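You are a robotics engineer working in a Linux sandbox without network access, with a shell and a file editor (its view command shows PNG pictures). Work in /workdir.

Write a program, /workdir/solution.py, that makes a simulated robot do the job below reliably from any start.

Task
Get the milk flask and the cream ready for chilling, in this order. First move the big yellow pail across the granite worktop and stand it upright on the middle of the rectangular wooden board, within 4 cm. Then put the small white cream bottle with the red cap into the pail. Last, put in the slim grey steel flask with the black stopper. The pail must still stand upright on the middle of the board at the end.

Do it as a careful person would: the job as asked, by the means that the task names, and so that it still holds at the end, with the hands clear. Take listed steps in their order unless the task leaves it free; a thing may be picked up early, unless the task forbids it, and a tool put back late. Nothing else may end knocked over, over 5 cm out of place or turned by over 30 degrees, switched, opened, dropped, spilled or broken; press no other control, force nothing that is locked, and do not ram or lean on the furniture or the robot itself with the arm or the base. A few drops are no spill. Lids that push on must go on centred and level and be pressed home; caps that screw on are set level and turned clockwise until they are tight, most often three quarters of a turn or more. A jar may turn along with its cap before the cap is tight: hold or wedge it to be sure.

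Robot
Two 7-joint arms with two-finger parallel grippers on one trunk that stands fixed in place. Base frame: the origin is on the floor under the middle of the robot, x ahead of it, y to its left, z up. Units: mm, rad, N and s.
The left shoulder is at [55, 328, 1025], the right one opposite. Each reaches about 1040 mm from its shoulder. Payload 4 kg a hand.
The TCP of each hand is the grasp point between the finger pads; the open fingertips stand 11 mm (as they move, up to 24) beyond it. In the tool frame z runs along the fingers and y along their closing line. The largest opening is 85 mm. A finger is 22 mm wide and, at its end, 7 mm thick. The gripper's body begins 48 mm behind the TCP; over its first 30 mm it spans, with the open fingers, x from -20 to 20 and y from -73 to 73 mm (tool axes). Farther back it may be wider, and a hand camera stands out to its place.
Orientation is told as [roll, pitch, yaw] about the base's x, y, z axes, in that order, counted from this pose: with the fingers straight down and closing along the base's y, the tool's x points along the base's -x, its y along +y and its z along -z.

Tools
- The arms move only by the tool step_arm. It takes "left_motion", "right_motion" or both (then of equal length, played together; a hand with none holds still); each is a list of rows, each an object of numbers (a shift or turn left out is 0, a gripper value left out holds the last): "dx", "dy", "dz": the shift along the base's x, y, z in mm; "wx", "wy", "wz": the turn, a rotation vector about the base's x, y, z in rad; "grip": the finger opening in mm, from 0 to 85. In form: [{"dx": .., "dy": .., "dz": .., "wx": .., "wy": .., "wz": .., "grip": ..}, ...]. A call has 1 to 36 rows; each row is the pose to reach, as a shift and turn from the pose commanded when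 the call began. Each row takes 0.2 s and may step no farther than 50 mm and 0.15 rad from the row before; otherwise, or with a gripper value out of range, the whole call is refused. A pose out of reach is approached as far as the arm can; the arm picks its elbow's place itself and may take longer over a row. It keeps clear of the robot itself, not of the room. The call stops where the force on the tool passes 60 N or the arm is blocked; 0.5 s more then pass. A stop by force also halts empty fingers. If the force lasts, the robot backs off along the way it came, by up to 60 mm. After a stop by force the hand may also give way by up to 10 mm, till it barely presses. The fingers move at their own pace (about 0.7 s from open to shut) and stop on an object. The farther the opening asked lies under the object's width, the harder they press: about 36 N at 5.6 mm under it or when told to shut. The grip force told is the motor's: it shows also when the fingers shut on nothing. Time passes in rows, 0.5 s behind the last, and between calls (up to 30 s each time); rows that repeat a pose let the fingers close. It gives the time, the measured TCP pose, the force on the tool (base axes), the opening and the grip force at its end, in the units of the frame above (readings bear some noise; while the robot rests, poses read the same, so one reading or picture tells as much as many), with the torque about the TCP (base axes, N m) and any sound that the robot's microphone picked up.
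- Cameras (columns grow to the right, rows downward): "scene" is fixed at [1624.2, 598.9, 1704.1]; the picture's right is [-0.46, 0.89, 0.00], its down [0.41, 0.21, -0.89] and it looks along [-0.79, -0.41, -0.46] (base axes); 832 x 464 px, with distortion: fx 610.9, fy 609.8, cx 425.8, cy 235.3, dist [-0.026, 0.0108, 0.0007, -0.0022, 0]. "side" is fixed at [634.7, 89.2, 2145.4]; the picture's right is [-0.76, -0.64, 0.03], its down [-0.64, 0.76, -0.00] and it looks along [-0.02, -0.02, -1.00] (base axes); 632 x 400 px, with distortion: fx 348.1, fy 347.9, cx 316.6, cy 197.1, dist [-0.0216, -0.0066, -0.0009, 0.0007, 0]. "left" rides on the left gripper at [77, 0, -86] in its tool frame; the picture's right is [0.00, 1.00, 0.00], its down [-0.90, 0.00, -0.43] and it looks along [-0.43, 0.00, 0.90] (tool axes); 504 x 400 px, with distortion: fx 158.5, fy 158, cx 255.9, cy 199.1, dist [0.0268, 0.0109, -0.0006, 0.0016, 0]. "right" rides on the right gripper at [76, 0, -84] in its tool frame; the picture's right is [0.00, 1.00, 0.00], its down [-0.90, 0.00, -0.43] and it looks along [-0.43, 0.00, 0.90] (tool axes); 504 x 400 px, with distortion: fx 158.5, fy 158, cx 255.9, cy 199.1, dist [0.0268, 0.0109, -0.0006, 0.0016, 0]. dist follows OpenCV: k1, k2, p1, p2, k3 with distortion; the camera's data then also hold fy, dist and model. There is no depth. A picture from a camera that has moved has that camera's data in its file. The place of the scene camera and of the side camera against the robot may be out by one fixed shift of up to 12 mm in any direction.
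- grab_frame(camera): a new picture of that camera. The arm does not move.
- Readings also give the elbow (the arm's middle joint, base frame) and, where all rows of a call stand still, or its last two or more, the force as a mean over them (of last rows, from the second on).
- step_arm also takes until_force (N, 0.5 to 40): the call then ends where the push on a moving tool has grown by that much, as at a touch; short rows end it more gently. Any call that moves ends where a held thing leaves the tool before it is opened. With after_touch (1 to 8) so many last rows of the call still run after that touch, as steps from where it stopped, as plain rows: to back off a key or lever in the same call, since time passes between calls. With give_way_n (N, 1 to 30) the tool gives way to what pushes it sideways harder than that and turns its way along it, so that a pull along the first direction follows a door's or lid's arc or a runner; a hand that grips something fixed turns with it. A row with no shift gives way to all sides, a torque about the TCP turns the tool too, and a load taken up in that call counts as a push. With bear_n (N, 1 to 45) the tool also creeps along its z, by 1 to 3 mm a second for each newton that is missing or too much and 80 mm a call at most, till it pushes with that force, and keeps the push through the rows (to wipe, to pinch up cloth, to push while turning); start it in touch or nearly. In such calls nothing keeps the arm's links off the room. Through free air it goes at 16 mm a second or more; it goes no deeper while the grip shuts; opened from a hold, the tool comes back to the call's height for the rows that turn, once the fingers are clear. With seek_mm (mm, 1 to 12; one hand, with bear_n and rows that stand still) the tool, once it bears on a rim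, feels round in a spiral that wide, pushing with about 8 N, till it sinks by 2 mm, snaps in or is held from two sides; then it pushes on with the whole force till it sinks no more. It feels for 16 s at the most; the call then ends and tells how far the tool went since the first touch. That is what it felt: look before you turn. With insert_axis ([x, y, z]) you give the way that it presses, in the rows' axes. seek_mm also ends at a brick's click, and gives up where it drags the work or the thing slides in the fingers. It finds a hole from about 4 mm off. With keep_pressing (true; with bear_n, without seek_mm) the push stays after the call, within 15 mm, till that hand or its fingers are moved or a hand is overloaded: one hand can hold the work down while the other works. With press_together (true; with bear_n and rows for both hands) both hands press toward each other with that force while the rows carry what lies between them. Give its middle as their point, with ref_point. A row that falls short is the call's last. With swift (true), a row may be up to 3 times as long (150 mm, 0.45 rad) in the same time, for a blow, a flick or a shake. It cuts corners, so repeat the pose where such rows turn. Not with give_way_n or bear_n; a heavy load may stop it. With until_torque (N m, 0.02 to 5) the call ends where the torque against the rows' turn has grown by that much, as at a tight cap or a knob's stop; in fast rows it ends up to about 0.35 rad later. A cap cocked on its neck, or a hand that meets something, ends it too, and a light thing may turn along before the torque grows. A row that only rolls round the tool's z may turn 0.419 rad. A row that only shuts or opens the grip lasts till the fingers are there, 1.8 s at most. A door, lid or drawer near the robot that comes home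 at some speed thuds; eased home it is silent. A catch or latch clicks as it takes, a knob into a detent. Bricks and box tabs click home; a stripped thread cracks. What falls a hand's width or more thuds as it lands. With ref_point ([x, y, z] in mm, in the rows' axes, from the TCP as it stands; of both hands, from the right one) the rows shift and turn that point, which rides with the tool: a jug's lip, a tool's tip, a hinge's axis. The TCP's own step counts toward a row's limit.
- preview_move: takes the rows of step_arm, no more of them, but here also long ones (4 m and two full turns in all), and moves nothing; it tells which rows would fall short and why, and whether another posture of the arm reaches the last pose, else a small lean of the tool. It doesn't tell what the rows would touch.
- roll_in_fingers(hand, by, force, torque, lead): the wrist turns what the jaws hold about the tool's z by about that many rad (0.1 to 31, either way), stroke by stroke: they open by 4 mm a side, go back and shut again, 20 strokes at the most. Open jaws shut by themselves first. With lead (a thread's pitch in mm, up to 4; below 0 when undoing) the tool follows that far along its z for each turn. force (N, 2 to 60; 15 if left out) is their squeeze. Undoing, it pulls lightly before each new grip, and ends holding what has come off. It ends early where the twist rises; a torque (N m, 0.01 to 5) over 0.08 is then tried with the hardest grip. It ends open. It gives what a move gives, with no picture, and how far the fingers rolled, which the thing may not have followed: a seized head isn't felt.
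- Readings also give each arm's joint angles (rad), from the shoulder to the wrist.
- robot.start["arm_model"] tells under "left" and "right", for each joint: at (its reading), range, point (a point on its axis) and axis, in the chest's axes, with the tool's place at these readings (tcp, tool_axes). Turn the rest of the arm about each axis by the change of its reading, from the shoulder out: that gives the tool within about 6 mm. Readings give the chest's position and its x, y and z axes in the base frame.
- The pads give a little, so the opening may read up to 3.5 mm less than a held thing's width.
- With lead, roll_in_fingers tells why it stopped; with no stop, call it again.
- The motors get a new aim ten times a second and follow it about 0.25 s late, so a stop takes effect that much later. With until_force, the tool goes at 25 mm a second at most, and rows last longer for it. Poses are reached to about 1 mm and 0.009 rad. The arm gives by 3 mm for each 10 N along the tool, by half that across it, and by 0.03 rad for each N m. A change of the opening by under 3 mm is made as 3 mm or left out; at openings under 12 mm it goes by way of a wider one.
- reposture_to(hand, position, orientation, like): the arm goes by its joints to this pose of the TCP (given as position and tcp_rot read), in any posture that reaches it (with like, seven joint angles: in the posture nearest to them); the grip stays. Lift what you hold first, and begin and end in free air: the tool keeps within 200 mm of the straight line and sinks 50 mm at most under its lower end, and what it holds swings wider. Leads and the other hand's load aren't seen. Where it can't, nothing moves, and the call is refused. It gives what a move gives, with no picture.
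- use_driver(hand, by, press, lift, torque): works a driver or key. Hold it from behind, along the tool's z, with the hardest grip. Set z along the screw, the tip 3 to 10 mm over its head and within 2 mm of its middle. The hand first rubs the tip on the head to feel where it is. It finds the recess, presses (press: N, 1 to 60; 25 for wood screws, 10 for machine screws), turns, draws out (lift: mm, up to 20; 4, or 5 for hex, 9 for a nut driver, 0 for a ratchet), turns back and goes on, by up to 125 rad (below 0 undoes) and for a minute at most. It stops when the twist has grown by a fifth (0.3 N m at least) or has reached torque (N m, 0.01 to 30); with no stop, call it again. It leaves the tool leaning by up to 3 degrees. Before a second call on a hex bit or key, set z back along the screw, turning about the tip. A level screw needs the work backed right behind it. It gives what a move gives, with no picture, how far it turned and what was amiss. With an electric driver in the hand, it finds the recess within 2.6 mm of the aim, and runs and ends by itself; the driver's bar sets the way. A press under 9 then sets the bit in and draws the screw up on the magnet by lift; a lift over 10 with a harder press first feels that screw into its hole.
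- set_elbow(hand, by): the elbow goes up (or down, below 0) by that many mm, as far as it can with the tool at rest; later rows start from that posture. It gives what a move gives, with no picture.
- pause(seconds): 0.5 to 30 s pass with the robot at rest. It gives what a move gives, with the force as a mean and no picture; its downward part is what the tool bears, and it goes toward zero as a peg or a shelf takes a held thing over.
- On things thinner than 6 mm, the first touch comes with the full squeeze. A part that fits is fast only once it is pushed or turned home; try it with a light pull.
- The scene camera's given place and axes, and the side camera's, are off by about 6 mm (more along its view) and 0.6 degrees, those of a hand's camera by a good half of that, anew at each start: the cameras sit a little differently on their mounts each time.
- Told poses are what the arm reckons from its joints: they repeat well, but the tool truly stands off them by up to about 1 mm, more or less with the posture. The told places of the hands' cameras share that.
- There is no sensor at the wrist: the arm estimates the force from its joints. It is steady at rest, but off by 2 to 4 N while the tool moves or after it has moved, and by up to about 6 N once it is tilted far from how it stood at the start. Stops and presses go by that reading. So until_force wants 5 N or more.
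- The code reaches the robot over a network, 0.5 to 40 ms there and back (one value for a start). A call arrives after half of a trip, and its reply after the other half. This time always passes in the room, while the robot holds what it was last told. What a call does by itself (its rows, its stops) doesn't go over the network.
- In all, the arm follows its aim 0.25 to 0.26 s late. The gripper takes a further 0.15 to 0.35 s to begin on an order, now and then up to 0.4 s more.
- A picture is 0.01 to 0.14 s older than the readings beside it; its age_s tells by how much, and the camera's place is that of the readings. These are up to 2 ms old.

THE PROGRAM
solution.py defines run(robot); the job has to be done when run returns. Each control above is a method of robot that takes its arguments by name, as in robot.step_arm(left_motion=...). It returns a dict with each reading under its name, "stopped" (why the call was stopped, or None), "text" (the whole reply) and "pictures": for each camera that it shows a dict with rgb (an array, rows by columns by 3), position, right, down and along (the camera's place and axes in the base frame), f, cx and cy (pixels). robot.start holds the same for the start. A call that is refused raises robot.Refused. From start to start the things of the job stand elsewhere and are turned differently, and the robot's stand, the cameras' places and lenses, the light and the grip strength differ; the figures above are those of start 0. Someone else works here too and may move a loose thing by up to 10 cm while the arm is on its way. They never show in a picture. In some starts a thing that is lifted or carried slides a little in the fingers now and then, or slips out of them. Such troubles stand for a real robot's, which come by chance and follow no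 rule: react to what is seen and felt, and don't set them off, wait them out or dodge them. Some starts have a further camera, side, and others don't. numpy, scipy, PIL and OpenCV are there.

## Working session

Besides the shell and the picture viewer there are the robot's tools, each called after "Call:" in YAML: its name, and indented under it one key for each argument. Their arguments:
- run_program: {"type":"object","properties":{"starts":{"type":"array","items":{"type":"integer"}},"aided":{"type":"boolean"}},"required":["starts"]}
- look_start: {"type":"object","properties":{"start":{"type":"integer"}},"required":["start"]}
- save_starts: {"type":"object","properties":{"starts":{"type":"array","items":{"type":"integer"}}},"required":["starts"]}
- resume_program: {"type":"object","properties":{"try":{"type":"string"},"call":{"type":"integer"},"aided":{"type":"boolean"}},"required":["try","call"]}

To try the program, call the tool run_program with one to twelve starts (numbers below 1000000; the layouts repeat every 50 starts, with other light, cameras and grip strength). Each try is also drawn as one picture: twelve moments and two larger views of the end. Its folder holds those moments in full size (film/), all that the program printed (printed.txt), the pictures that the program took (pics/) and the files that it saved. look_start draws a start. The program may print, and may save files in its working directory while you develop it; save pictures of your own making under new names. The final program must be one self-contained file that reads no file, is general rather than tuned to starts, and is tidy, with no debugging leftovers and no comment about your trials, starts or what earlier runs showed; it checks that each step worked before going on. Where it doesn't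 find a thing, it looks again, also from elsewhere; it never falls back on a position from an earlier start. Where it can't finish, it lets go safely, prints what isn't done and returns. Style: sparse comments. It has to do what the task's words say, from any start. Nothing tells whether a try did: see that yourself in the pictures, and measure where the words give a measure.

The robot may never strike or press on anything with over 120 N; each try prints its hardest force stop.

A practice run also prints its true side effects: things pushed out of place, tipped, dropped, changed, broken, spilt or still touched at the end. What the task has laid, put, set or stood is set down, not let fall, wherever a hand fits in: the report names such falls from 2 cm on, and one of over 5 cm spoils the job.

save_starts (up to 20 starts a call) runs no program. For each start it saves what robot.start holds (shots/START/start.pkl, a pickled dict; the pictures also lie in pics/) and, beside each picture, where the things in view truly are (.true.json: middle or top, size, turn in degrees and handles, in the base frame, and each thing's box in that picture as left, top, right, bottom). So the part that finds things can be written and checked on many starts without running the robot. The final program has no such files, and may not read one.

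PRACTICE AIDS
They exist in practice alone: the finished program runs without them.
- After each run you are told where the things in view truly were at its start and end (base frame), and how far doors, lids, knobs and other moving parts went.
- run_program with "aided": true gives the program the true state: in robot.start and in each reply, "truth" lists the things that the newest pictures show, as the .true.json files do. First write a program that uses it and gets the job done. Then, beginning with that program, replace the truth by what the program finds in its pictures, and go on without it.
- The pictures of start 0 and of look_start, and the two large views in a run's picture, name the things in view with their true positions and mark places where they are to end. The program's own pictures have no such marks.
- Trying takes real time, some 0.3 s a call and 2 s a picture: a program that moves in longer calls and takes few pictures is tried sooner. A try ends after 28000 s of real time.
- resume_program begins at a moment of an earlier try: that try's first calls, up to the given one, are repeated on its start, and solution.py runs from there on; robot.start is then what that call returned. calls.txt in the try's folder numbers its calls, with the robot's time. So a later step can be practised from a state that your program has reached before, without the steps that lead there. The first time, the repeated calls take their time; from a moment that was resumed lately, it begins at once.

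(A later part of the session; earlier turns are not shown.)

Call:
run_program:
  starts: [234,236,237,238,239,240,241,242,244,245,246,249]

```text
start 234: the program ran to its end; ended at 264 s after 150 calls; force stops 0; side effects: none; picture: runs/024_start234/film.png
truly, at the start (base frame, mm): bucket middle [639.0, 390.0, 1032.0], turned -134.0 degrees; wooden board middle [856.0, 212.0, 908.0], turned -134.0 degrees; cream bottle middle [722.0, -125.0, 984.0], turned 47.0 degrees; pail top [639.0, 390.0, 904.0], turned -134.0 degrees; steel flask middle [821.0, -297.0, 1017.0], turned 70.0 degrees; bucket handle middle [543.0, 482.0, 1138.0], turned to 93.0 degrees (shut 93.0, open -93.0); oven temperature knob middle [471.0, -361.0, 792.0], turned to 0.0 degrees (shut 0.0, open 255.0); oven function knob middle [376.0, -461.0, 792.0], turned to 0.0 degrees (shut 0.0, open 120.0); oven timer knob middle [563.0, -264.0, 792.0], turned to 0.0 degrees (shut 0.0, open 240.0); black scarf middle [214.0, 658.0, 946.0], its own corners [[197.0, 839.0, 903.0], [88.0, 668.0, 846.0], [228.0, 537.0, 851.0], [383.0, 645.0, 906.0]], 46% lying open; lid middle [722.0, -125.0, 1063.0], turned 47.0 degrees; front left burner knob middle [282.0, -560.0, 792.0], turned to 0.0 degrees (shut 0.0, open 180.0); steel flask stopper middle [821.0, -297.0, 1127.0], turned 70.0 degrees
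truly, at the end (base frame, mm): bucket middle [858.0, 211.0, 1048.0], turned -156.0 degrees; wooden board middle [856.0, 212.0, 908.0], turned -134.0 degrees; cream bottle middle [898.0, 245.0, 1004.0], turned 82.0 degrees; pail top [858.0, 211.0, 920.0], turned -156.0 degrees; steel flask middle [872.0, 163.0, 1037.0], turned 97.0 degrees; bucket handle middle [803.0, 332.0, 1154.0], turned to 93.0 degrees (shut 93.0, open -93.0)
truly, parts that move: bucket handle turns from 93 (shut) to -93 (open) degrees: 93 at the start, 93 to 93 on the way, 93 at the end; oven temperature knob turns from 0 (shut) to 255 (open) degrees: 0 at the start, 0 to 0 on the way, 0 at the end; oven function knob turns from 0 (shut) to 120 (open) degrees: 0 at the start, 0 to 0 on the way, 0 at the end; oven timer knob turns from 0 (shut) to 240 (open) degrees: 0 at the start, 0 to 0 on the way, 0 at the end; front left burner knob turns from 0 (shut) to 180 (open) degrees: 0 at the start, 0 to 0 on the way, 0 at the end; kettle switch turns from 0 (shut) to 14 (open) degrees: 0 at the start, 0 to 0 on the way, 0 at the end; kettle lid turns from 0 (shut) to 82 (open) degrees: -0 at the start, -0 to -0 on the way, -0 at the end
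Done: the pail stands on the board with the cream and the flask in it.

start 236: the program ran to its end; ended at 225 s after 116 calls; force stops 0; side effects: none; picture: runs/024_start236/film.png
truly, at the start (base frame, mm): bucket middle [615.0, 379.0, 1032.0], turned -133.0 degrees; wooden board middle [834.0, 204.0, 908.0], turned -133.0 degrees; cream bottle middle [711.0, -128.0, 984.0], turned -146.0 degrees; pail top [615.0, 379.0, 904.0], turned -133.0 degrees; steel flask middle [775.0, -232.0, 1017.0], turned -45.0 degrees; bucket handle middle [517.0, 469.0, 1138.0], turned to 93.0 degrees (shut 93.0, open -93.0); oven temperature knob middle [458.0, -375.0, 792.0], turned to 0.0 degrees (shut 0.0, open 255.0); oven function knob middle [364.0, -476.0, 792.0], turned to 0.0 degrees (shut 0.0, open 120.0); oven timer knob middle [548.0, -276.0, 792.0], turned to 0.0 degrees (shut 0.0, open 240.0); lid middle [711.0, -128.0, 1063.0], turned -146.0 degrees; black scarf middle [185.0, 640.0, 946.0], its own corners [[165.0, 821.0, 903.0], [59.0, 648.0, 846.0], [201.0, 520.0, 851.0], [355.0, 630.0, 906.0]], 46% lying open; steel flask stopper middle [775.0, -232.0, 1127.0], turned -45.0 degrees; front left burner knob middle [272.0, -576.0, 792.0], turned to 0.0 degrees (shut 0.0, open 180.0)
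truly, at the end (base frame, mm): bucket middle [834.0, 205.0, 1048.0], turned -153.0 degrees; wooden board middle [834.0, 204.0, 908.0], turned -133.0 degrees; cream bottle middle [877.0, 237.0, 1004.0], turned -112.0 degrees; pail top [834.0, 205.0, 920.0], turned -153.0 degrees; steel flask middle [848.0, 160.0, 1037.0], turned -31.0 degrees; bucket handle middle [774.0, 324.0, 1154.0], turned to 93.0 degrees (shut 93.0, open -93.0); steel flask stopper middle [848.0, 160.0, 1147.0], turned -31.0 degrees
truly, parts that move: bucket handle turns from 93 (shut) to -93 (open) degrees: 93 at the start, 93 to 93 on the way, 93 at the end; oven temperature knob turns from 0 (shut) to 255 (open) degrees: 0 at the start, 0 to 0 on the way, 0 at the end; oven function knob turns from 0 (shut) to 120 (open) degrees: 0 at the start, 0 to 0 on the way, 0 at the end; oven timer knob turns from 0 (shut) to 240 (open) degrees: 0 at the start, 0 to 0 on the way, 0 at the end; front left burner knob turns from 0 (shut) to 180 (open) degrees: 0 at the start, 0 to 0 on the way, 0 at the end; kettle switch turns from 0 (shut) to 14 (open) degrees: 0 at the start, 0 to 0 on the way, 0 at the end; kettle lid turns from 0 (shut) to 82 (open) degrees: -0 at the start, -0 to -0 on the way, -0 at the end
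Done: the pail stands on the board with the cream and the flask in it.

start 237: the program ran to its end; ended at 298 s after 164 calls; force stops 0; side effects: none; picture: runs/024_start237/film.png
truly, at the start (base frame, mm): bucket middle [599.0, 334.0, 1032.0], turned -49.0 degrees; wooden board middle [841.0, 203.0, 908.0], turned -137.0 degrees; cream bottle middle [822.0, -161.0, 984.0], turned 47.0 degrees; pail top [599.0, 334.0, 904.0], turned -49.0 degrees; steel flask middle [920.0, -420.0, 1017.0], turned -21.0 degrees; bucket handle middle [498.0, 248.0, 1138.0], turned to 93.0 degrees (shut 93.0, open -93.0); oven temperature knob middle [425.0, -348.0, 792.0], turned to 0.0 degrees (shut 0.0, open 255.0); oven function knob middle [325.0, -443.0, 792.0], turned to 0.0 degrees (shut 0.0, open 120.0); oven timer knob middle [523.0, -256.0, 792.0], turned to 0.0 degrees (shut 0.0, open 240.0); front left burner knob middle [226.0, -537.0, 792.0], turned to 0.0 degrees (shut 0.0, open 180.0); black scarf middle [224.0, 683.0, 946.0], its own corners [[216.0, 865.0, 903.0], [99.0, 700.0, 846.0], [231.0, 561.0, 851.0], [393.0, 661.0, 906.0]], 46% lying open
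truly, at the end (base frame, mm): bucket middle [841.0, 206.0, 1048.0], turned -61.0 degrees; wooden board middle [841.0, 203.0, 908.0], turned -137.0 degrees; cream bottle middle [892.0, 217.0, 1004.0], turned 84.0 degrees; steel flask middle [811.0, 189.0, 1037.0], turned 17.0 degrees; bucket handle middle [726.0, 142.0, 1154.0], turned to 93.0 degrees (shut 93.0, open -93.0); steel flask stopper middle [811.0, 189.0, 1147.0], turned 17.0 degrees
truly, parts that move: bucket handle turns from 93 (shut) to -93 (open) degrees: 93 at the start, 93 to 93 on the way, 93 at the end; oven temperature knob turns from 0 (shut) to 255 (open) degrees: 0 at the start, 0 to 0 on the way, 0 at the end; oven function knob turns from 0 (shut) to 120 (open) degrees: 0 at the start, 0 to 0 on the way, 0 at the end; oven timer knob turns from 0 (shut) to 240 (open) degrees: 0 at the start, 0 to 0 on the way, 0 at the end; front left burner knob turns from 0 (shut) to 180 (open) degrees: 0 at the start, 0 to 0 on the way, 0 at the end; kettle switch turns from 0 (shut) to 14 (open) degrees: 0 at the start, 0 to 0 on the way, 0 at the end; kettle lid turns from 0 (shut) to 82 (open) degrees: -0 at the start, -0 to -0 on the way, -0 at the end
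Looking again: the pail has moved.
Done: the pail stands on the board with the cream and the flask in it.

start 238: the program ran to its end; ended at 262 s after 131 calls; force stops 0; side effects: none; picture: runs/024_start238/film.png
truly, at the start (base frame, mm): bucket middle [667.0, 250.0, 1032.0], turned -139.0 degrees; wooden board middle [823.0, -6.0, 908.0], turned 47.0 degrees; cream bottle middle [851.0, -339.0, 984.0], turned 83.0 degrees; pail top [667.0, 250.0, 904.0], turned -139.0 degrees; steel flask middle [860.0, -466.0, 1017.0], turned -34.0 degrees; bucket handle middle [581.0, 351.0, 1138.0], turned to 93.0 degrees (shut 93.0, open -93.0); black scarf middle [270.0, 559.0, 946.0], its own corners [[271.0, 741.0, 903.0], [146.0, 581.0, 846.0], [272.0, 437.0, 851.0], [438.0, 530.0, 906.0]], 46% lying open; oven temperature knob middle [425.0, -481.0, 792.0], turned to 0.0 degrees (shut 0.0, open 255.0); oven timer knob middle [526.0, -393.0, 792.0], turned to 0.0 degrees (shut 0.0, open 240.0); linen cloth middle [388.0, 674.0, 915.0], its own corners [[289.0, 1048.0, 901.0], [43.0, 751.0, 901.0], [441.0, 285.0, 901.0], [719.0, 536.0, 905.0]], 73% lying open; spectacles middle [370.0, 770.0, 982.0], turned -165.0 degrees; oven function knob middle [320.0, -571.0, 792.0], turned to 0.0 degrees (shut 0.0, open 120.0); bombilla straw middle [719.0, 525.0, 990.0], turned 63.0 degrees
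truly, at the end (base frame, mm): bucket middle [822.0, -6.0, 1048.0], turned -162.0 degrees; wooden board middle [823.0, -6.0, 908.0], turned 47.0 degrees; cream bottle middle [853.0, 35.0, 1004.0], turned 107.0 degrees; steel flask middle [840.0, -39.0, 1037.0], turned -16.0 degrees; bucket handle middle [781.0, 121.0, 1154.0], turned to 93.0 degrees (shut 93.0, open -93.0)
truly, parts that move: bucket handle turns from 93 (shut) to -93 (open) degrees: 93 at the start, 93 to 93 on the way, 93 at the end; oven temperature knob turns from 0 (shut) to 255 (open) degrees: 0 at the start, 0 to 0 on the way, 0 at the end; oven timer knob turns from 0 (shut) to 240 (open) degrees: 0 at the start, 0 to 0 on the way, 0 at the end; oven function knob turns from 0 (shut) to 120 (open) degrees: 0 at the start, 0 to 0 on the way, 0 at the end; kettle switch turns from 0 (shut) to 14 (open) degrees: 0 at the start, 0 to 0 on the way, 0 at the end; kettle lid turns from 0 (shut) to 82 (open) degrees: -0 at the start, -0 to -0 on the way, -0 at the end
Looking again: the pail has moved.
Done: the pail stands on the board with the cream and the flask in it.

start 239: the program ran to its end; ended at 627 s after 376 calls; force stops 0; side effects: none; picture: runs/024_start239/film.png
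truly, at the start (base frame, mm): bucket middle [597.0, 437.0, 1032.0], turned -44.0 degrees; wooden board middle [833.0, 286.0, 908.0], turned -129.0 degrees; cream bottle middle [780.0, -72.0, 984.0], turned -152.0 degrees; pail top [597.0, 437.0, 904.0], turned -44.0 degrees; steel flask middle [882.0, -211.0, 1017.0], turned 128.0 degrees; bucket handle middle [504.0, 342.0, 1138.0], turned to 93.0 degrees (shut 93.0, open -93.0); oven function knob middle [406.0, -422.0, 792.0], turned to 0.0 degrees (shut 0.0, open 120.0); oven temperature knob middle [493.0, -315.0, 792.0], turned to 0.0 degrees (shut 0.0, open 255.0); front left burner knob middle [320.0, -527.0, 792.0], turned to 0.0 degrees (shut 0.0, open 180.0); oven timer knob middle [577.0, -211.0, 792.0], turned to 0.0 degrees (shut 0.0, open 240.0); back left burner knob middle [269.0, -589.0, 792.0], turned to 0.0 degrees (shut 0.0, open 180.0); black scarf middle [158.0, 681.0, 946.0], its own corners [[127.0, 860.0, 903.0], [32.0, 682.0, 846.0], [181.0, 562.0, 851.0], [328.0, 682.0, 906.0]], 46% lying open
truly, at the end (base frame, mm): bucket middle [831.0, 290.0, 1048.0], turned -55.0 degrees; wooden board middle [833.0, 286.0, 908.0], turned -129.0 degrees; cream bottle middle [779.0, -115.0, 931.0], turned -149.0 degrees; pail top [831.0, 290.0, 920.0], turned -55.0 degrees; steel flask middle [882.0, -211.0, 1017.0], turned 128.0 degrees; bucket handle middle [723.0, 214.0, 1154.0], turned to 93.0 degrees (shut 93.0, open -93.0)
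truly, parts that move: bucket handle turns from 93 (shut) to -93 (open) degrees: 93 at the start, 93 to 93 on the way, 93 at the end; oven function knob turns from 0 (shut) to 120 (open) degrees: 0 at the start, 0 to 0 on the way, 0 at the end; oven temperature knob turns from 0 (shut) to 255 (open) degrees: 0 at the start, 0 to 0 on the way, 0 at the end; front left burner knob turns from 0 (shut) to 180 (open) degrees: 0 at the start, 0 to 0 on the way, 0 at the end; oven timer knob turns from 0 (shut) to 240 (open) degrees: 0 at the start, 0 to 0 on the way, 0 at the end; back left burner knob turns from 0 (shut) to 180 (open) degrees: 0 at the start, 0 to 0 on the way, 0 at the end; kettle switch turns from 0 (shut) to 14 (open) degrees: 0 at the start, 0 to 0 on the way, 0 at the end; kettle lid turns from 0 (shut) to 82 (open) degrees: -0 at the start, -0 to -0 on the way, -0 at the end
Looking again: the left hand did not get there (stopped in row 9 (left hand): the held thing left the tool; the commanded pose is now the measured one).
Looking again: the cream bottle is nowhere to be seen standing.
Looking again: the cream bottle is nowhere to be seen standing.
Looking again: the cream bottle is nowhere to be seen standing.
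Looking again: the cream bottle is nowhere to be seen standing.
Looking again: the cream bottle is nowhere to be seen standing.
Looking again: the cream bottle is nowhere to be seen standing.
Looking again: the cream bottle is nowhere to be seen standing.
Not done: the cream bottle is not in the pail; the steel flask is not in the pail.

start 240: the program ran to its end; ended at 223 s after 115 calls; force stops 0; side effects: none; picture: runs/024_start240/film.png
truly, at the start (base frame, mm): bucket middle [650.0, 222.0, 1032.0], turned -51.0 degrees; wooden board middle [821.0, -35.0, 908.0], turned 45.0 degrees; cream bottle middle [625.0, -297.0, 984.0], turned -1.0 degrees; pail top [650.0, 222.0, 904.0], turned -51.0 degrees; steel flask middle [773.0, -377.0, 1017.0], turned -121.0 degrees; bucket handle middle [547.0, 139.0, 1138.0], turned to 93.0 degrees (shut 93.0, open -93.0); lid middle [625.0, -297.0, 1063.0], turned -1.0 degrees; black scarf middle [251.0, 593.0, 946.0], its own corners [[257.0, 774.0, 903.0], [128.0, 619.0, 846.0], [249.0, 471.0, 851.0], [417.0, 558.0, 906.0]], 46% lying open; oven timer knob middle [477.0, -367.0, 792.0], turned to 0.0 degrees (shut 0.0, open 240.0); oven temperature knob middle [373.0, -451.0, 792.0], turned to 0.0 degrees (shut 0.0, open 255.0); steel flask stopper middle [773.0, -377.0, 1127.0], turned -121.0 degrees; oven function knob middle [266.0, -538.0, 792.0], turned to 0.0 degrees (shut 0.0, open 120.0); bombilla straw middle [699.0, 545.0, 990.0], turned 61.0 degrees; linen cloth middle [372.0, 704.0, 915.0], its own corners [[284.0, 1080.0, 901.0], [29.0, 792.0, 901.0], [413.0, 313.0, 901.0], [699.0, 556.0, 905.0]], 73% lying open; spectacles middle [357.0, 800.0, 982.0], turned -167.0 degrees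; steel mate cup middle [705.0, 564.0, 945.0], turned -141.0 degrees
truly, at the end (base frame, mm): bucket middle [821.0, -34.0, 1048.0], turned -50.0 degrees; wooden board middle [821.0, -35.0, 908.0], turned 45.0 degrees; cream bottle middle [856.0, -73.0, 1004.0], turned 22.0 degrees; pail top [821.0, -34.0, 920.0], turned -50.0 degrees; steel flask middle [835.0, 9.0, 1037.0], turned -93.0 degrees; bucket handle middle [719.0, -119.0, 1154.0], turned to 93.0 degrees (shut 93.0, open -93.0)
truly, parts that move: bucket handle turns from 93 (shut) to -93 (open) degrees: 93 at the start, 93 to 93 on the way, 93 at the end; oven timer knob turns from 0 (shut) to 240 (open) degrees: 0 at the start, 0 to 0 on the way, 0 at the end; oven temperature knob turns from 0 (shut) to 255 (open) degrees: 0 at the start, 0 to 0 on the way, 0 at the end; oven function knob turns from 0 (shut) to 120 (open) degrees: 0 at the start, 0 to 0 on the way, 0 at the end; kettle switch turns from 0 (shut) to 14 (open) degrees: 0 at the start, 0 to 0 on the way, 0 at the end; kettle lid turns from 0 (shut) to 82 (open) degrees: -0 at the start, -0 to -0 on the way, -0 at the end
Done: the pail stands on the board with the cream and the flask in it.

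start 241: the program ran to its end; ended at 267 s after 146 calls; force stops 0; side effects: none; picture: runs/024_start241/film.png
truly, at the start (base frame, mm): bucket middle [677.0, 373.0, 1032.0], turned -136.0 degrees; wooden board middle [887.0, 187.0, 908.0], turned -136.0 degrees; cream bottle middle [837.0, -161.0, 984.0], turned 69.0 degrees; pail top [677.0, 373.0, 904.0], turned -136.0 degrees; steel flask middle [724.0, -211.0, 1017.0], turned -44.0 degrees; bucket handle middle [585.0, 469.0, 1138.0], turned to 93.0 degrees (shut 93.0, open -93.0); oven temperature knob middle [479.0, -371.0, 792.0], turned to 0.0 degrees (shut 0.0, open 255.0); oven function knob middle [380.0, -467.0, 792.0], turned to 0.0 degrees (shut 0.0, open 120.0); steel flask stopper middle [724.0, -211.0, 1127.0], turned -44.0 degrees; black scarf middle [262.0, 658.0, 946.0], its own corners [[252.0, 839.0, 903.0], [137.0, 673.0, 846.0], [272.0, 536.0, 851.0], [431.0, 639.0, 906.0]], 46% lying open; oven timer knob middle [575.0, -277.0, 792.0], turned to 0.0 degrees (shut 0.0, open 240.0); front left burner knob middle [282.0, -562.0, 792.0], turned to 0.0 degrees (shut 0.0, open 180.0)
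truly, at the end (base frame, mm): bucket middle [883.0, 187.0, 1048.0], turned -168.0 degrees; wooden board middle [887.0, 187.0, 908.0], turned -136.0 degrees; cream bottle middle [928.0, 219.0, 1004.0], turned 121.0 degrees; pail top [883.0, 187.0, 920.0], turned -168.0 degrees; steel flask middle [899.0, 141.0, 1037.0], turned -30.0 degrees; bucket handle middle [855.0, 317.0, 1154.0], turned to 93.0 degrees (shut 93.0, open -93.0)
truly, parts that move: bucket handle turns from 93 (shut) to -93 (open) degrees: 93 at the start, 93 to 93 on the way, 93 at the end; oven temperature knob turns from 0 (shut) to 255 (open) degrees: 0 at the start, 0 to 0 on the way, 0 at the end; oven function knob turns from 0 (shut) to 120 (open) degrees: 0 at the start, 0 to 0 on the way, 0 at the end; oven timer knob turns from 0 (shut) to 240 (open) degrees: 0 at the start, 0 to 0 on the way, 0 at the end; front left burner knob turns from 0 (shut) to 180 (open) degrees: 0 at the start, 0 to 0 on the way, 0 at the end; kettle switch turns from 0 (shut) to 14 (open) degrees: 0 at the start, 0 to 0 on the way, 0 at the end; kettle lid turns from 0 (shut) to 82 (open) degrees: -0 at the start, -0 to -0 on the way, -0 at the end
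Done: the pail stands on the board with the cream and the flask in it.

start 242: the program ran to its end; ended at 364 s after 196 calls; force stops 0; side effects: none; picture: runs/024_start242/film.png
truly, at the start (base frame, mm): bucket middle [664.0, 273.0, 1032.0], turned -141.0 degrees; wooden board middle [904.0, 116.0, 908.0], turned -139.0 degrees; cream bottle middle [939.0, -60.0, 984.0], turned 1.0 degrees; pail top [664.0, 273.0, 904.0], turned -141.0 degrees; steel flask middle [876.0, -351.0, 1017.0], turned 72.0 degrees; bucket handle middle [580.0, 376.0, 1138.0], turned to 93.0 degrees (shut 93.0, open -93.0); oven timer knob middle [568.0, -330.0, 792.0], turned to 0.0 degrees (shut 0.0, open 240.0); black scarf middle [306.0, 621.0, 946.0], its own corners [[306.0, 802.0, 903.0], [182.0, 642.0, 846.0], [309.0, 499.0, 851.0], [474.0, 592.0, 906.0]], 46% lying open; oven temperature knob middle [467.0, -418.0, 792.0], turned to 0.0 degrees (shut 0.0, open 255.0); steel flask stopper middle [876.0, -351.0, 1127.0], turned 72.0 degrees; oven function knob middle [363.0, -509.0, 792.0], turned to 0.0 degrees (shut 0.0, open 120.0)
truly, at the end (base frame, mm): bucket middle [880.0, 119.0, 1048.0], turned -161.0 degrees; wooden board middle [904.0, 116.0, 908.0], turned -139.0 degrees; cream bottle middle [930.0, 139.0, 1004.0], turned 33.0 degrees; pail top [880.0, 119.0, 920.0], turned -161.0 degrees; steel flask middle [886.0, 67.0, 1037.0], turned 92.0 degrees; bucket handle middle [835.0, 244.0, 1154.0], turned to 93.0 degrees (shut 93.0, open -93.0)
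truly, parts that move: bucket handle turns from 93 (shut) to -93 (open) degrees: 93 at the start, 93 to 93 on the way, 93 at the end; oven timer knob turns from 0 (shut) to 240 (open) degrees: 0 at the start, 0 to 0 on the way, 0 at the end; oven temperature knob turns from 0 (shut) to 255 (open) degrees: 0 at the start, 0 to 0 on the way, 0 at the end; oven function knob turns from 0 (shut) to 120 (open) degrees: 0 at the start, 0 to 0 on the way, 0 at the end; kettle lid turns from 0 (shut) to 82 (open) degrees: -0 at the start, -0 to -0 on the way, -0 at the end; kettle switch turns from 0 (shut) to 14 (open) degrees: 0 at the start, 0 to 0 on the way, 0 at the end
Looking again: the pail has moved.
Done: the pail stands on the board with the cream and the flask in it.

start 244: the program ran to its end; ended at 221 s after 115 calls; force stops 0; side effects: none; picture: runs/024_start244/film.png
truly, at the start (base frame, mm): bucket middle [572.0, 272.0, 1032.0], turned 127.0 degrees; wooden board middle [813.0, 133.0, 908.0], turned -138.0 degrees; cream bottle middle [731.0, -149.0, 984.0], turned 70.0 degrees; pail top [572.0, 272.0, 904.0], turned 127.0 degrees; steel flask middle [916.0, -481.0, 1017.0], turned 33.0 degrees; bucket handle middle [677.0, 352.0, 1138.0], turned to 93.0 degrees (shut 93.0, open -93.0); oven temperature knob middle [384.0, -409.0, 792.0], turned to 0.0 degrees (shut 0.0, open 255.0); oven timer knob middle [484.0, -319.0, 792.0], turned to 0.0 degrees (shut 0.0, open 240.0); black scarf middle [207.0, 627.0, 946.0], its own corners [[204.0, 809.0, 903.0], [83.0, 647.0, 846.0], [212.0, 506.0, 851.0], [375.0, 602.0, 906.0]], 46% lying open; oven function knob middle [282.0, -501.0, 792.0], turned to 0.0 degrees (shut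 0.0, open 120.0); lid middle [731.0, -149.0, 1063.0], turned 70.0 degrees; bombilla straw middle [657.0, 603.0, 990.0], turned 64.0 degrees; steel mate cup middle [662.0, 623.0, 945.0], turned -138.0 degrees
truly, at the end (base frame, mm): bucket middle [809.0, 132.0, 1048.0], turned 108.0 degrees; wooden board middle [813.0, 133.0, 908.0], turned -138.0 degrees; cream bottle middle [842.0, 92.0, 1004.0], turned 88.0 degrees; pail top [809.0, 132.0, 920.0], turned 108.0 degrees; steel flask middle [820.0, 180.0, 1037.0], turned 76.0 degrees; steel flask stopper middle [820.0, 180.0, 1147.0], turned 76.0 degrees
truly, parts that move: bucket handle turns from 93 (shut) to -93 (open) degrees: 93 at the start, 93 to 93 on the way, 93 at the end; oven temperature knob turns from 0 (shut) to 255 (open) degrees: 0 at the start, 0 to 0 on the way, 0 at the end; oven timer knob turns from 0 (shut) to 240 (open) degrees: 0 at the start, 0 to 0 on the way, 0 at the end; oven function knob turns from 0 (shut) to 120 (open) degrees: 0 at the start, 0 to 0 on the way, 0 at the end; kettle switch turns from 0 (shut) to 14 (open) degrees: 0 at the start, 0 to 0 on the way, 0 at the end; kettle lid turns from 0 (shut) to 82 (open) degrees: -0 at the start, -0 to -0 on the way, -0 at the end
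Done: the pail stands on the board with the cream and the flask in it.

start 245: the program ran to its end; ended at 249 s after 131 calls; force stops 0; side effects: none; picture: runs/024_start245/film.png
truly, at the start (base frame, mm): bucket middle [579.0, 384.0, 1032.0], turned -130.0 degrees; wooden board middle [859.0, 224.0, 908.0], turned -35.0 degrees; cream bottle middle [731.0, -84.0, 984.0], turned 56.0 degrees; pail top [579.0, 384.0, 904.0], turned -130.0 degrees; steel flask middle [826.0, -42.0, 1017.0], turned 143.0 degrees; bucket handle middle [476.0, 468.0, 1138.0], turned to 93.0 degrees (shut 93.0, open -93.0); oven temperature knob middle [463.0, -378.0, 792.0], turned to 0.0 degrees (shut 0.0, open 255.0); oven function knob middle [375.0, -484.0, 792.0], turned to 0.0 degrees (shut 0.0, open 120.0); oven timer knob middle [548.0, -274.0, 792.0], turned to 0.0 degrees (shut 0.0, open 240.0); black scarf middle [135.0, 621.0, 946.0], its own corners [[105.0, 800.0, 903.0], [9.0, 622.0, 846.0], [158.0, 501.0, 851.0], [305.0, 620.0, 906.0]], 46% lying open; bombilla straw middle [583.0, 663.0, 990.0], turned 73.0 degrees; front left burner knob middle [289.0, -589.0, 792.0], turned to 0.0 degrees (shut 0.0, open 180.0); lid middle [731.0, -84.0, 1063.0], turned 56.0 degrees; steel mate cup middle [586.0, 683.0, 945.0], turned -130.0 degrees
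truly, at the end (base frame, mm): bucket middle [858.0, 224.0, 1048.0], turned -155.0 degrees; wooden board middle [859.0, 224.0, 908.0], turned -35.0 degrees; cream bottle middle [887.0, 178.0, 1004.0], turned 66.0 degrees; pail top [858.0, 224.0, 920.0], turned -155.0 degrees; steel flask middle [890.0, 263.0, 1037.0], turned 170.0 degrees; bucket handle middle [802.0, 344.0, 1154.0], turned to 93.0 degrees (shut 93.0, open -93.0)
truly, parts that move: bucket handle turns from 93 (shut) to -93 (open) degrees: 93 at the start, 93 to 93 on the way, 93 at the end; oven temperature knob turns from 0 (shut) to 255 (open) degrees: 0 at the start, 0 to 0 on the way, 0 at the end; oven function knob turns from 0 (shut) to 120 (open) degrees: 0 at the start, 0 to 0 on the way, 0 at the end; oven timer knob turns from 0 (shut) to 240 (open) degrees: 0 at the start, 0 to 0 on the way, 0 at the end; front left burner knob turns from 0 (shut) to 180 (open) degrees: 0 at the start, 0 to 0 on the way, 0 at the end; kettle lid turns from 0 (shut) to 82 (open) degrees: -0 at the start, -0 to -0 on the way, -0 at the end; kettle switch turns from 0 (shut) to 14 (open) degrees: 0 at the start, 0 to 0 on the way, 0 at the end
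Looking again: the pail has moved.
Done: the pail stands on the board with the cream and the flask in it.

start 246: the program ran to its end; ended at 334 s after 181 calls; force stops 0; side effects: none; picture: runs/024_start246/film.png
truly, at the start (base frame, mm): bucket middle [692.0, 317.0, 1032.0], turned -139.0 degrees; wooden board middle [892.0, 120.0, 908.0], turned -139.0 degrees; cream bottle middle [759.0, -312.0, 984.0], turned 109.0 degrees; pail top [692.0, 317.0, 904.0], turned -139.0 degrees; steel flask middle [866.0, -406.0, 1017.0], turned 67.0 degrees; bucket handle middle [604.0, 416.0, 1138.0], turned to 93.0 degrees (shut 93.0, open -93.0); black scarf middle [291.0, 621.0, 946.0], its own corners [[290.0, 802.0, 903.0], [167.0, 641.0, 846.0], [294.0, 499.0, 851.0], [459.0, 593.0, 906.0]], 46% lying open; oven temperature knob middle [458.0, -417.0, 792.0], turned to 0.0 degrees (shut 0.0, open 255.0); oven function knob middle [354.0, -508.0, 792.0], turned to 0.0 degrees (shut 0.0, open 120.0); oven timer knob middle [558.0, -328.0, 792.0], turned to 0.0 degrees (shut 0.0, open 240.0); lid middle [759.0, -312.0, 1063.0], turned 109.0 degrees; front left burner knob middle [252.0, -598.0, 792.0], turned to 0.0 degrees (shut 0.0, open 180.0)
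truly, at the end (base frame, mm): bucket middle [879.0, 122.0, 1048.0], turned -171.0 degrees; wooden board middle [892.0, 120.0, 908.0], turned -139.0 degrees; cream bottle middle [921.0, 154.0, 1004.0], turned 158.0 degrees; pail top [879.0, 122.0, 920.0], turned -171.0 degrees; steel flask middle [894.0, 74.0, 1037.0], turned 94.0 degrees; bucket handle middle [859.0, 253.0, 1154.0], turned to 93.0 degrees (shut 93.0, open -93.0)
truly, parts that move: bucket handle turns from 93 (shut) to -93 (open) degrees: 93 at the start, 93 to 93 on the way, 93 at the end; oven temperature knob turns from 0 (shut) to 255 (open) degrees: 0 at the start, 0 to 0 on the way, 0 at the end; oven function knob turns from 0 (shut) to 120 (open) degrees: 0 at the start, 0 to 0 on the way, 0 at the end; oven timer knob turns from 0 (shut) to 240 (open) degrees: 0 at the start, 0 to 0 on the way, 0 at the end; front left burner knob turns from 0 (shut) to 180 (open) degrees: 0 at the start, 0 to 0 on the way, 0 at the end; kettle switch turns from 0 (shut) to 14 (open) degrees: 0 at the start, 0 to 0 on the way, 0 at the end; kettle lid turns from 0 (shut) to 82 (open) degrees: -0 at the start, -0 to -0 on the way, -0 at the end
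Done: the pail stands on the board with the cream and the flask in it.

start 249: the program ran to its end; ended at 491 s after 327 calls; force stops 0; side effects: none; picture: runs/024_start249/film.png
truly, at the start (base frame, mm): bucket middle [622.0, 209.0, 1032.0], turned -147.0 degrees; wooden board middle [836.0, -30.0, 908.0], turned -127.0 degrees; cream bottle middle [679.0, -343.0, 984.0], turned 50.0 degrees; pail top [622.0, 209.0, 904.0], turned -147.0 degrees; steel flask middle [811.0, -526.0, 1017.0], turned 37.0 degrees; bucket handle middle [549.0, 320.0, 1138.0], turned to 93.0 degrees (shut 93.0, open -93.0); lid middle [679.0, -343.0, 1063.0], turned 50.0 degrees; black scarf middle [265.0, 570.0, 946.0], its own corners [[273.0, 752.0, 903.0], [142.0, 597.0, 846.0], [262.0, 449.0, 851.0], [431.0, 535.0, 906.0]], 46% lying open; oven timer knob middle [484.0, -391.0, 792.0], turned to 0.0 degrees (shut 0.0, open 240.0); oven temperature knob middle [379.0, -474.0, 792.0], turned to 0.0 degrees (shut 0.0, open 255.0); linen cloth middle [387.0, 681.0, 915.0], its own corners [[302.0, 1058.0, 901.0], [45.0, 771.0, 901.0], [425.0, 290.0, 901.0], [713.0, 530.0, 905.0]], 73% lying open; spectacles middle [372.0, 777.0, 982.0], turned -167.0 degrees; oven function knob middle [272.0, -560.0, 792.0], turned to 0.0 degrees (shut 0.0, open 120.0); bombilla straw middle [712.0, 519.0, 990.0], turned 61.0 degrees; steel mate cup middle [719.0, 539.0, 945.0], turned -141.0 degrees
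truly, at the end (base frame, mm): bucket middle [838.0, -33.0, 1048.0], turned 178.0 degrees; wooden board middle [836.0, -30.0, 908.0], turned -127.0 degrees; cream bottle middle [730.0, -440.0, 931.0], turned 22.0 degrees; pail top [838.0, -33.0, 920.0], turned 178.0 degrees; steel flask middle [811.0, -526.0, 1017.0], turned 37.0 degrees; steel flask stopper middle [811.0, -526.0, 1127.0], turned 37.0 degrees
truly, parts that move: bucket handle turns from 93 (shut) to -93 (open) degrees: 93 at the start, 93 to 93 on the way, 93 at the end; oven timer knob turns from 0 (shut) to 240 (open) degrees: 0 at the start, 0 to 0 on the way, 0 at the end; oven temperature knob turns from 0 (shut) to 255 (open) degrees: 0 at the start, 0 to 0 on the way, 0 at the end; oven function knob turns from 0 (shut) to 120 (open) degrees: 0 at the start, 0 to 0 on the way, 0 at the end; kettle lid turns from 0 (shut) to 82 (open) degrees: -0 at the start, -0 to -0 on the way, -0 at the end; kettle switch turns from 0 (shut) to 14 (open) degrees: 0 at the start, 0 to 0 on the way, 0 at the end
Looking again: the load slipped out of the right hand.
Looking again: the right hand did not get there (stopped in row 4 (right hand): the held thing left the tool; the commanded pose is now the measured one).
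Looking again: the load slipped out of the right hand.
Looking again: the cream bottle is nowhere to be seen standing.
Looking again: the cream bottle is nowhere to be seen standing.
Looking again: the cream bottle is nowhere to be seen standing.
Looking again: the cream bottle is nowhere to be seen standing.
Looking again: the cream bottle is nowhere to be seen standing.
Not done: the cream bottle is not in the pail; the steel flask is not in the pail.
```

```bash
cd /workdir; ls; wc -l src/*; ls runs/024_start239 runs/024_start249
```

```text
__pycache__
build.sh
cal.py
data.py
dev.sh
devlib.py
ds.py
dv.py
final.py
fv.py
inj_drop.py
inj_tilt.py
lint.py
mont.py
mounts.pkl
o0.txt
o1.txt
o2.txt
pics
plan_all.sh
runs
shots
solution.py
solution_aided_stub.py
solution_final_v1.py
src
src_v2
src_v3
start0
sub.py
summ.py
t1.py
t2.py
t3.py
t4.py
t5.py
t6.py
t_h.py
t_plan.py
t_see.py
t_tr.py
tv.py
v
x.py
  104 src/a_head.py
  454 src/b_see.py
   39 src/b_stub.py
  378 src/c_plan.py
  138 src/d_arm.py
  284 src/e_job.py
   23 src/x_cal.py
   31 src/z_debug.py
 1451 total
runs/024_start239:
calls.txt
film
film.png
pics
printed.txt
solution.py

runs/024_start249:
calls.txt
film
film.png
pics
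printed.txt
solution.py
```

```bash
cd /workdir; cat src/a_head.py src/d_arm.py
```

```text
"""Stand the yellow pail on the wooden board, then put the cream bottle and the steel flask into it.

Lengths are in mm. A pose is [x, y, z, heading, pitch, roll] of the TCP: pitch counts down from
level, and at roll 0 the fingers close sideways with the hand camera on top.
"""
import contextlib
import copy
import functools
import itertools
import math
from dataclasses import dataclass, replace

import cv2
import numpy as np
from scipy import ndimage
from scipy.optimize import least_squares
from scipy.spatial.transform import Rotation, Slerp

WORKTOP = 900.0
BOARD_SIZE = (300.0, 200.0)
BOARD_TOP = WORKTOP + 16.0
PAIL_HEIGHT, PAIL_FLOOR = 265.0, 4.0
PAIL_FOOT, PAIL_RIM = 101.0, 133.0
PAIL_TAPER = 0.11

HANDS = ("left", "right")
WRIST, UPPER_ARM, FOREARM = 309.5, 421.0, 314.0
REACH = 729.0
UP = np.array([0.0, 0.0, 1.0])
TOOL_DOWN = np.diag([-1.0, 1.0, -1.0])


@dataclass(frozen=True)
class Bottle:
    name: str
    cap_colour: str
    radius: float
    shoulder: float
    cap_radius: float
    cap_foot: float
    height: float
    grip_height: float
    grip_lead: float  # how far beyond the TCP the cap is held
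    opening: float


CREAM = Bottle("cream bottle", "red", 31.0, 128.0, 17.0, 155.0, 171.0, 164.0, 10.0, 64.0)
FLASK = Bottle("steel flask", "black", 37.0, 200.0, 34.0, 216.0, 238.0, 226.0, 2.0, 85.0)


class Trouble(Exception):
    """A step did not work; it may be tried again after a fresh look."""


def direction(angle):
    angle = np.asarray(angle, float)
    return np.stack([np.cos(angle), np.sin(angle), np.zeros_like(angle)], -1)


def bearing(vector):
    return np.arctan2(vector[..., 1], vector[..., 0])


def span(a, b):
    """Distance seen from above."""
    return np.linalg.norm(np.asarray(a)[..., :2] - np.asarray(b)[..., :2], axis=-1)


def wrap(angle):
    return (angle + math.pi) % (2 * math.pi) - math.pi


def at_height(point, z):
    return np.array([point[0], point[1], z], float)


def axes_of(poses):
    heading, pitch, roll = (np.asarray(poses)[..., i, None] for i in (3, 4, 5))
    ahead = direction(heading[..., 0])
    z = ahead * np.cos(pitch) - UP * np.sin(pitch)
    x = ahead * np.sin(pitch) + UP * np.cos(pitch)
    y = np.cross(z, x)
    return np.stack([x * np.cos(roll) + y * np.sin(roll), y * np.cos(roll) - x * np.sin(roll), z], -1)


def pose_of(position, axes):
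    pose = np.array([*position, bearing(axes[:, 2]), -math.asin(np.clip(axes[2, 2], -1, 1)), 0.0])
    pose[5] = math.atan2(axes[:, 0] @ axes_of(pose)[:, 1], axes[:, 0] @ axes_of(pose)[:, 0])
    return pose


def shifted(pose, shift):
    return np.asarray(pose) + np.concatenate([shift, np.zeros(3)])


def polyline(corners, step=12.0):
    """Points along straight legs; angles (all but the first three numbers) count 200 mm a radian."""
    corners = np.array(corners, float)
    corners[:, 3:] = np.unwrap(corners[:, 3:], axis=0)
    points = [corners[:1]]
    for a, b in zip(corners, corners[1:]):
        length = np.linalg.norm((b - a)[:3]) + 200 * np.linalg.norm((b - a)[3:])
        points.append(np.linspace(a, b, math.ceil(length / step) + 1)[1:])
    return np.concatenate(points)
# ---------------------------------------------------------------- the arms

LOOKOUT_HEIGHT = WORKTOP + 430.0
TOUCH = 11.0
ROW_KEYS = ("dx", "dy", "dz", "wx", "wy", "wz")


class Arm:
    def __init__(self, robot, name, readings):
        self.robot, self.name, self.readings = robot, name, readings
        self.model = robot.start["arm_model"][name]
        self.shoulder = at_height(self.model["point"][0], self.model["point"][1][2]) + robot.start["chest position"]
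        self.post = self.lookout(np.clip(bearing(self.reading("position") - self.shoulder), -0.7, 0.7), 420)
        self.trail = [self.pose]  # the poses passed since the fingers last moved

    def reading(self, key):
        return np.array(self.readings[f"{self.name}_{key}"], float)

    @property
    def axes(self):
        return Rotation.from_euler("xyz", self.reading("tcp_rot")).as_matrix() @ TOOL_DOWN

    @property
    def pose(self):
        return pose_of(self.reading("position"), self.axes)

    @property
    def opening(self):
        return float(self.reading("opening"))

    @property
    def loaded(self):
        return self.opening > 3 and self.reading("grip_force") > 10

    def lookout(self, heading, distance):
        return np.array([*at_height(self.shoulder + distance * direction(heading), LOOKOUT_HEIGHT), heading, 0.75, 0.0])

    def off(self, pose):
        turn = Rotation.from_matrix(self.axes @ axes_of(pose).T).magnitude()
        return max(np.linalg.norm(self.reading("position") - pose[:3]), 150 * turn)

    def send(self, rows, **options):
        reply = self.robot.step_arm(**{f"{self.name}_motion": rows}, **options)
        self.readings.update(reply)
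        return reply["stopped"]

    def grip(self, opening):
        self.send([{"grip": float(opening)}] * 2)
        self.trail = [self.pose]

    def follow(self, poses, speed, **options):
        """Runs along dense poses at this many mm a row, easing in and out; returns why it stopped, if it did."""
        places = np.vstack([self.reading("position"), poses[:, :3]])
        turns = Rotation.from_matrix(np.concatenate([[self.axes], axes_of(poses)]))
        steps = np.maximum(np.linalg.norm(np.diff(places, axis=0), axis=1),
                           300 * (turns[1:] * turns[:-1].inv()).magnitude())
        marks = np.concatenate([[0], np.cumsum(steps + 1e-6)])
        count = math.ceil(marks[-1] / speed) + 2
        pace = np.minimum(np.minimum(np.arange(1, count + 1), np.arange(count, 0, -1)) / 3, 1)
        times = np.minimum(np.cumsum(pace) / pace.sum() * marks[-1], marks[-1])
        targets = np.column_stack([np.interp(times, marks, column) for column in places.T])
        attitudes = Slerp(marks, turns)(times)
        for chunk in np.array_split(np.arange(count), math.ceil(count / 36)):
            shifts = targets[chunk] - self.reading("position")
            swings = (attitudes[chunk] * Rotation.from_matrix(self.axes).inv()).as_rotvec()
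            rows = [dict(zip(ROW_KEYS, row)) for row in np.hstack([shifts, swings]).tolist()]
            try:
                stopped = self.send(rows, **options)
            except self.robot.Refused as refusal:
                stopped = str(refusal)
            if stopped:
                self.trail.extend(poses[:np.linalg.norm(poses[:, :3] - self.reading("position"), axis=1).argmin()])
                return stopped
        self.trail.extend(poses)
        return None

    def travel(self, poses, speed=35.0):
        loaded = self.loaded
        stopped = self.follow(poses, speed)
        if loaded and self.opening < 3:
            raise Trouble(f"the load slipped out of the {self.name} hand")
        if not stopped and self.off(poses[-1]) > 8:
            stopped = self.follow(poses[-1:], 5, until_force=TOUCH)
        if stopped or self.off(poses[-1]) > 12:
            raise Trouble(f"the {self.name} hand did not get there ({stopped or 'out of reach'})")

    def path(self, *corners):
        return within_reach(self.shoulder, polyline([self.pose, *corners], 6))

    def put_back(self):
        """Sets the load down where it was gripped: by the way that it came, or else from above."""
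        trail = np.array(self.trail[::-1])
        if self.follow(trail, 14, until_force=TOUCH + 4) and self.off(trail[-1]) > 30:
            high = shifted(self.pose, 30 * UP)
            self.follow(self.path(high, shifted(trail[-1], (high - trail[-1])[2] * UP)), 14)
            self.follow(self.path(trail[-1]), 14, until_force=TOUCH + 4)

    def unfold(self):
        """Rises, spins the camera to the front the way that the last joint allows, and takes its post.

        It yields at rest in well-spread attitudes, from which the hand camera can be calibrated.
        """
        yield
        start = np.array([*self.reading("position"), bearing(self.axes[:, 0]), math.pi / 2, 0.0])
        raised = np.array([*at_height(start, WORKTOP + PAIL_HEIGHT + 70), *start[3:]])
        self.travel(polyline([start, raised]))
        joint, way = self.reading("joint angles")[6], np.sign(self.model["axis"][6][2])
        spins = wrap(self.post[3] - start[3]) + 2 * math.pi * np.array([-1, 0, 1])
        spin = spins[np.abs(joint + way * spins).argmin()]
        for parts in ((0, 0.25, 0.5), (0.5, 0.75, 1)):
            self.travel(polyline([raised + [0, 0, 0, spin * part, 0, 0] for part in parts]), 40)
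            yield
        self.travel(polyline([raised + [0, 0, 0, spin, 0, 0], self.post]), 40)
        self.square_up()
        for roll in (1.3, -1.3, 0):
            self.travel(self.path(self.post + [0, 0, 0, 0, 0, roll]), 40)
            yield

    def square_up(self):
        """At its post, turns the shoulder joints to mid-range, where they have room to both sides."""
        joints = self.reading("joint angles")
        facing = float(self.post[3] * self.model["axis"][0][2])
        if max(abs(joints[0] - facing), abs(joints[2])) > 0.5:
            with contextlib.suppress(self.robot.Refused):
                self.readings.update(self.robot.reposture_to(
                    hand=self.name, position=self.reading("position").tolist(),
                    orientation=self.reading("tcp_rot").tolist(), like=[facing, -0.2, 0.0, 1.45, 0.0, 1.1, 0.0]))

    def fly(self, pose):
        """Goes to a pose with the hand empty, over the top of things."""
        high = BOARD_TOP + PAIL_HEIGHT + 80
        above = [np.array([*at_height(p, max(p[2], high)), *p[3:]]) for p in (self.pose, pose)]
        self.travel(self.path(*above, pose), 40)

    def park(self):
        if self.off(self.post) > 20:
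            self.fly(self.post)
            self.square_up()
```

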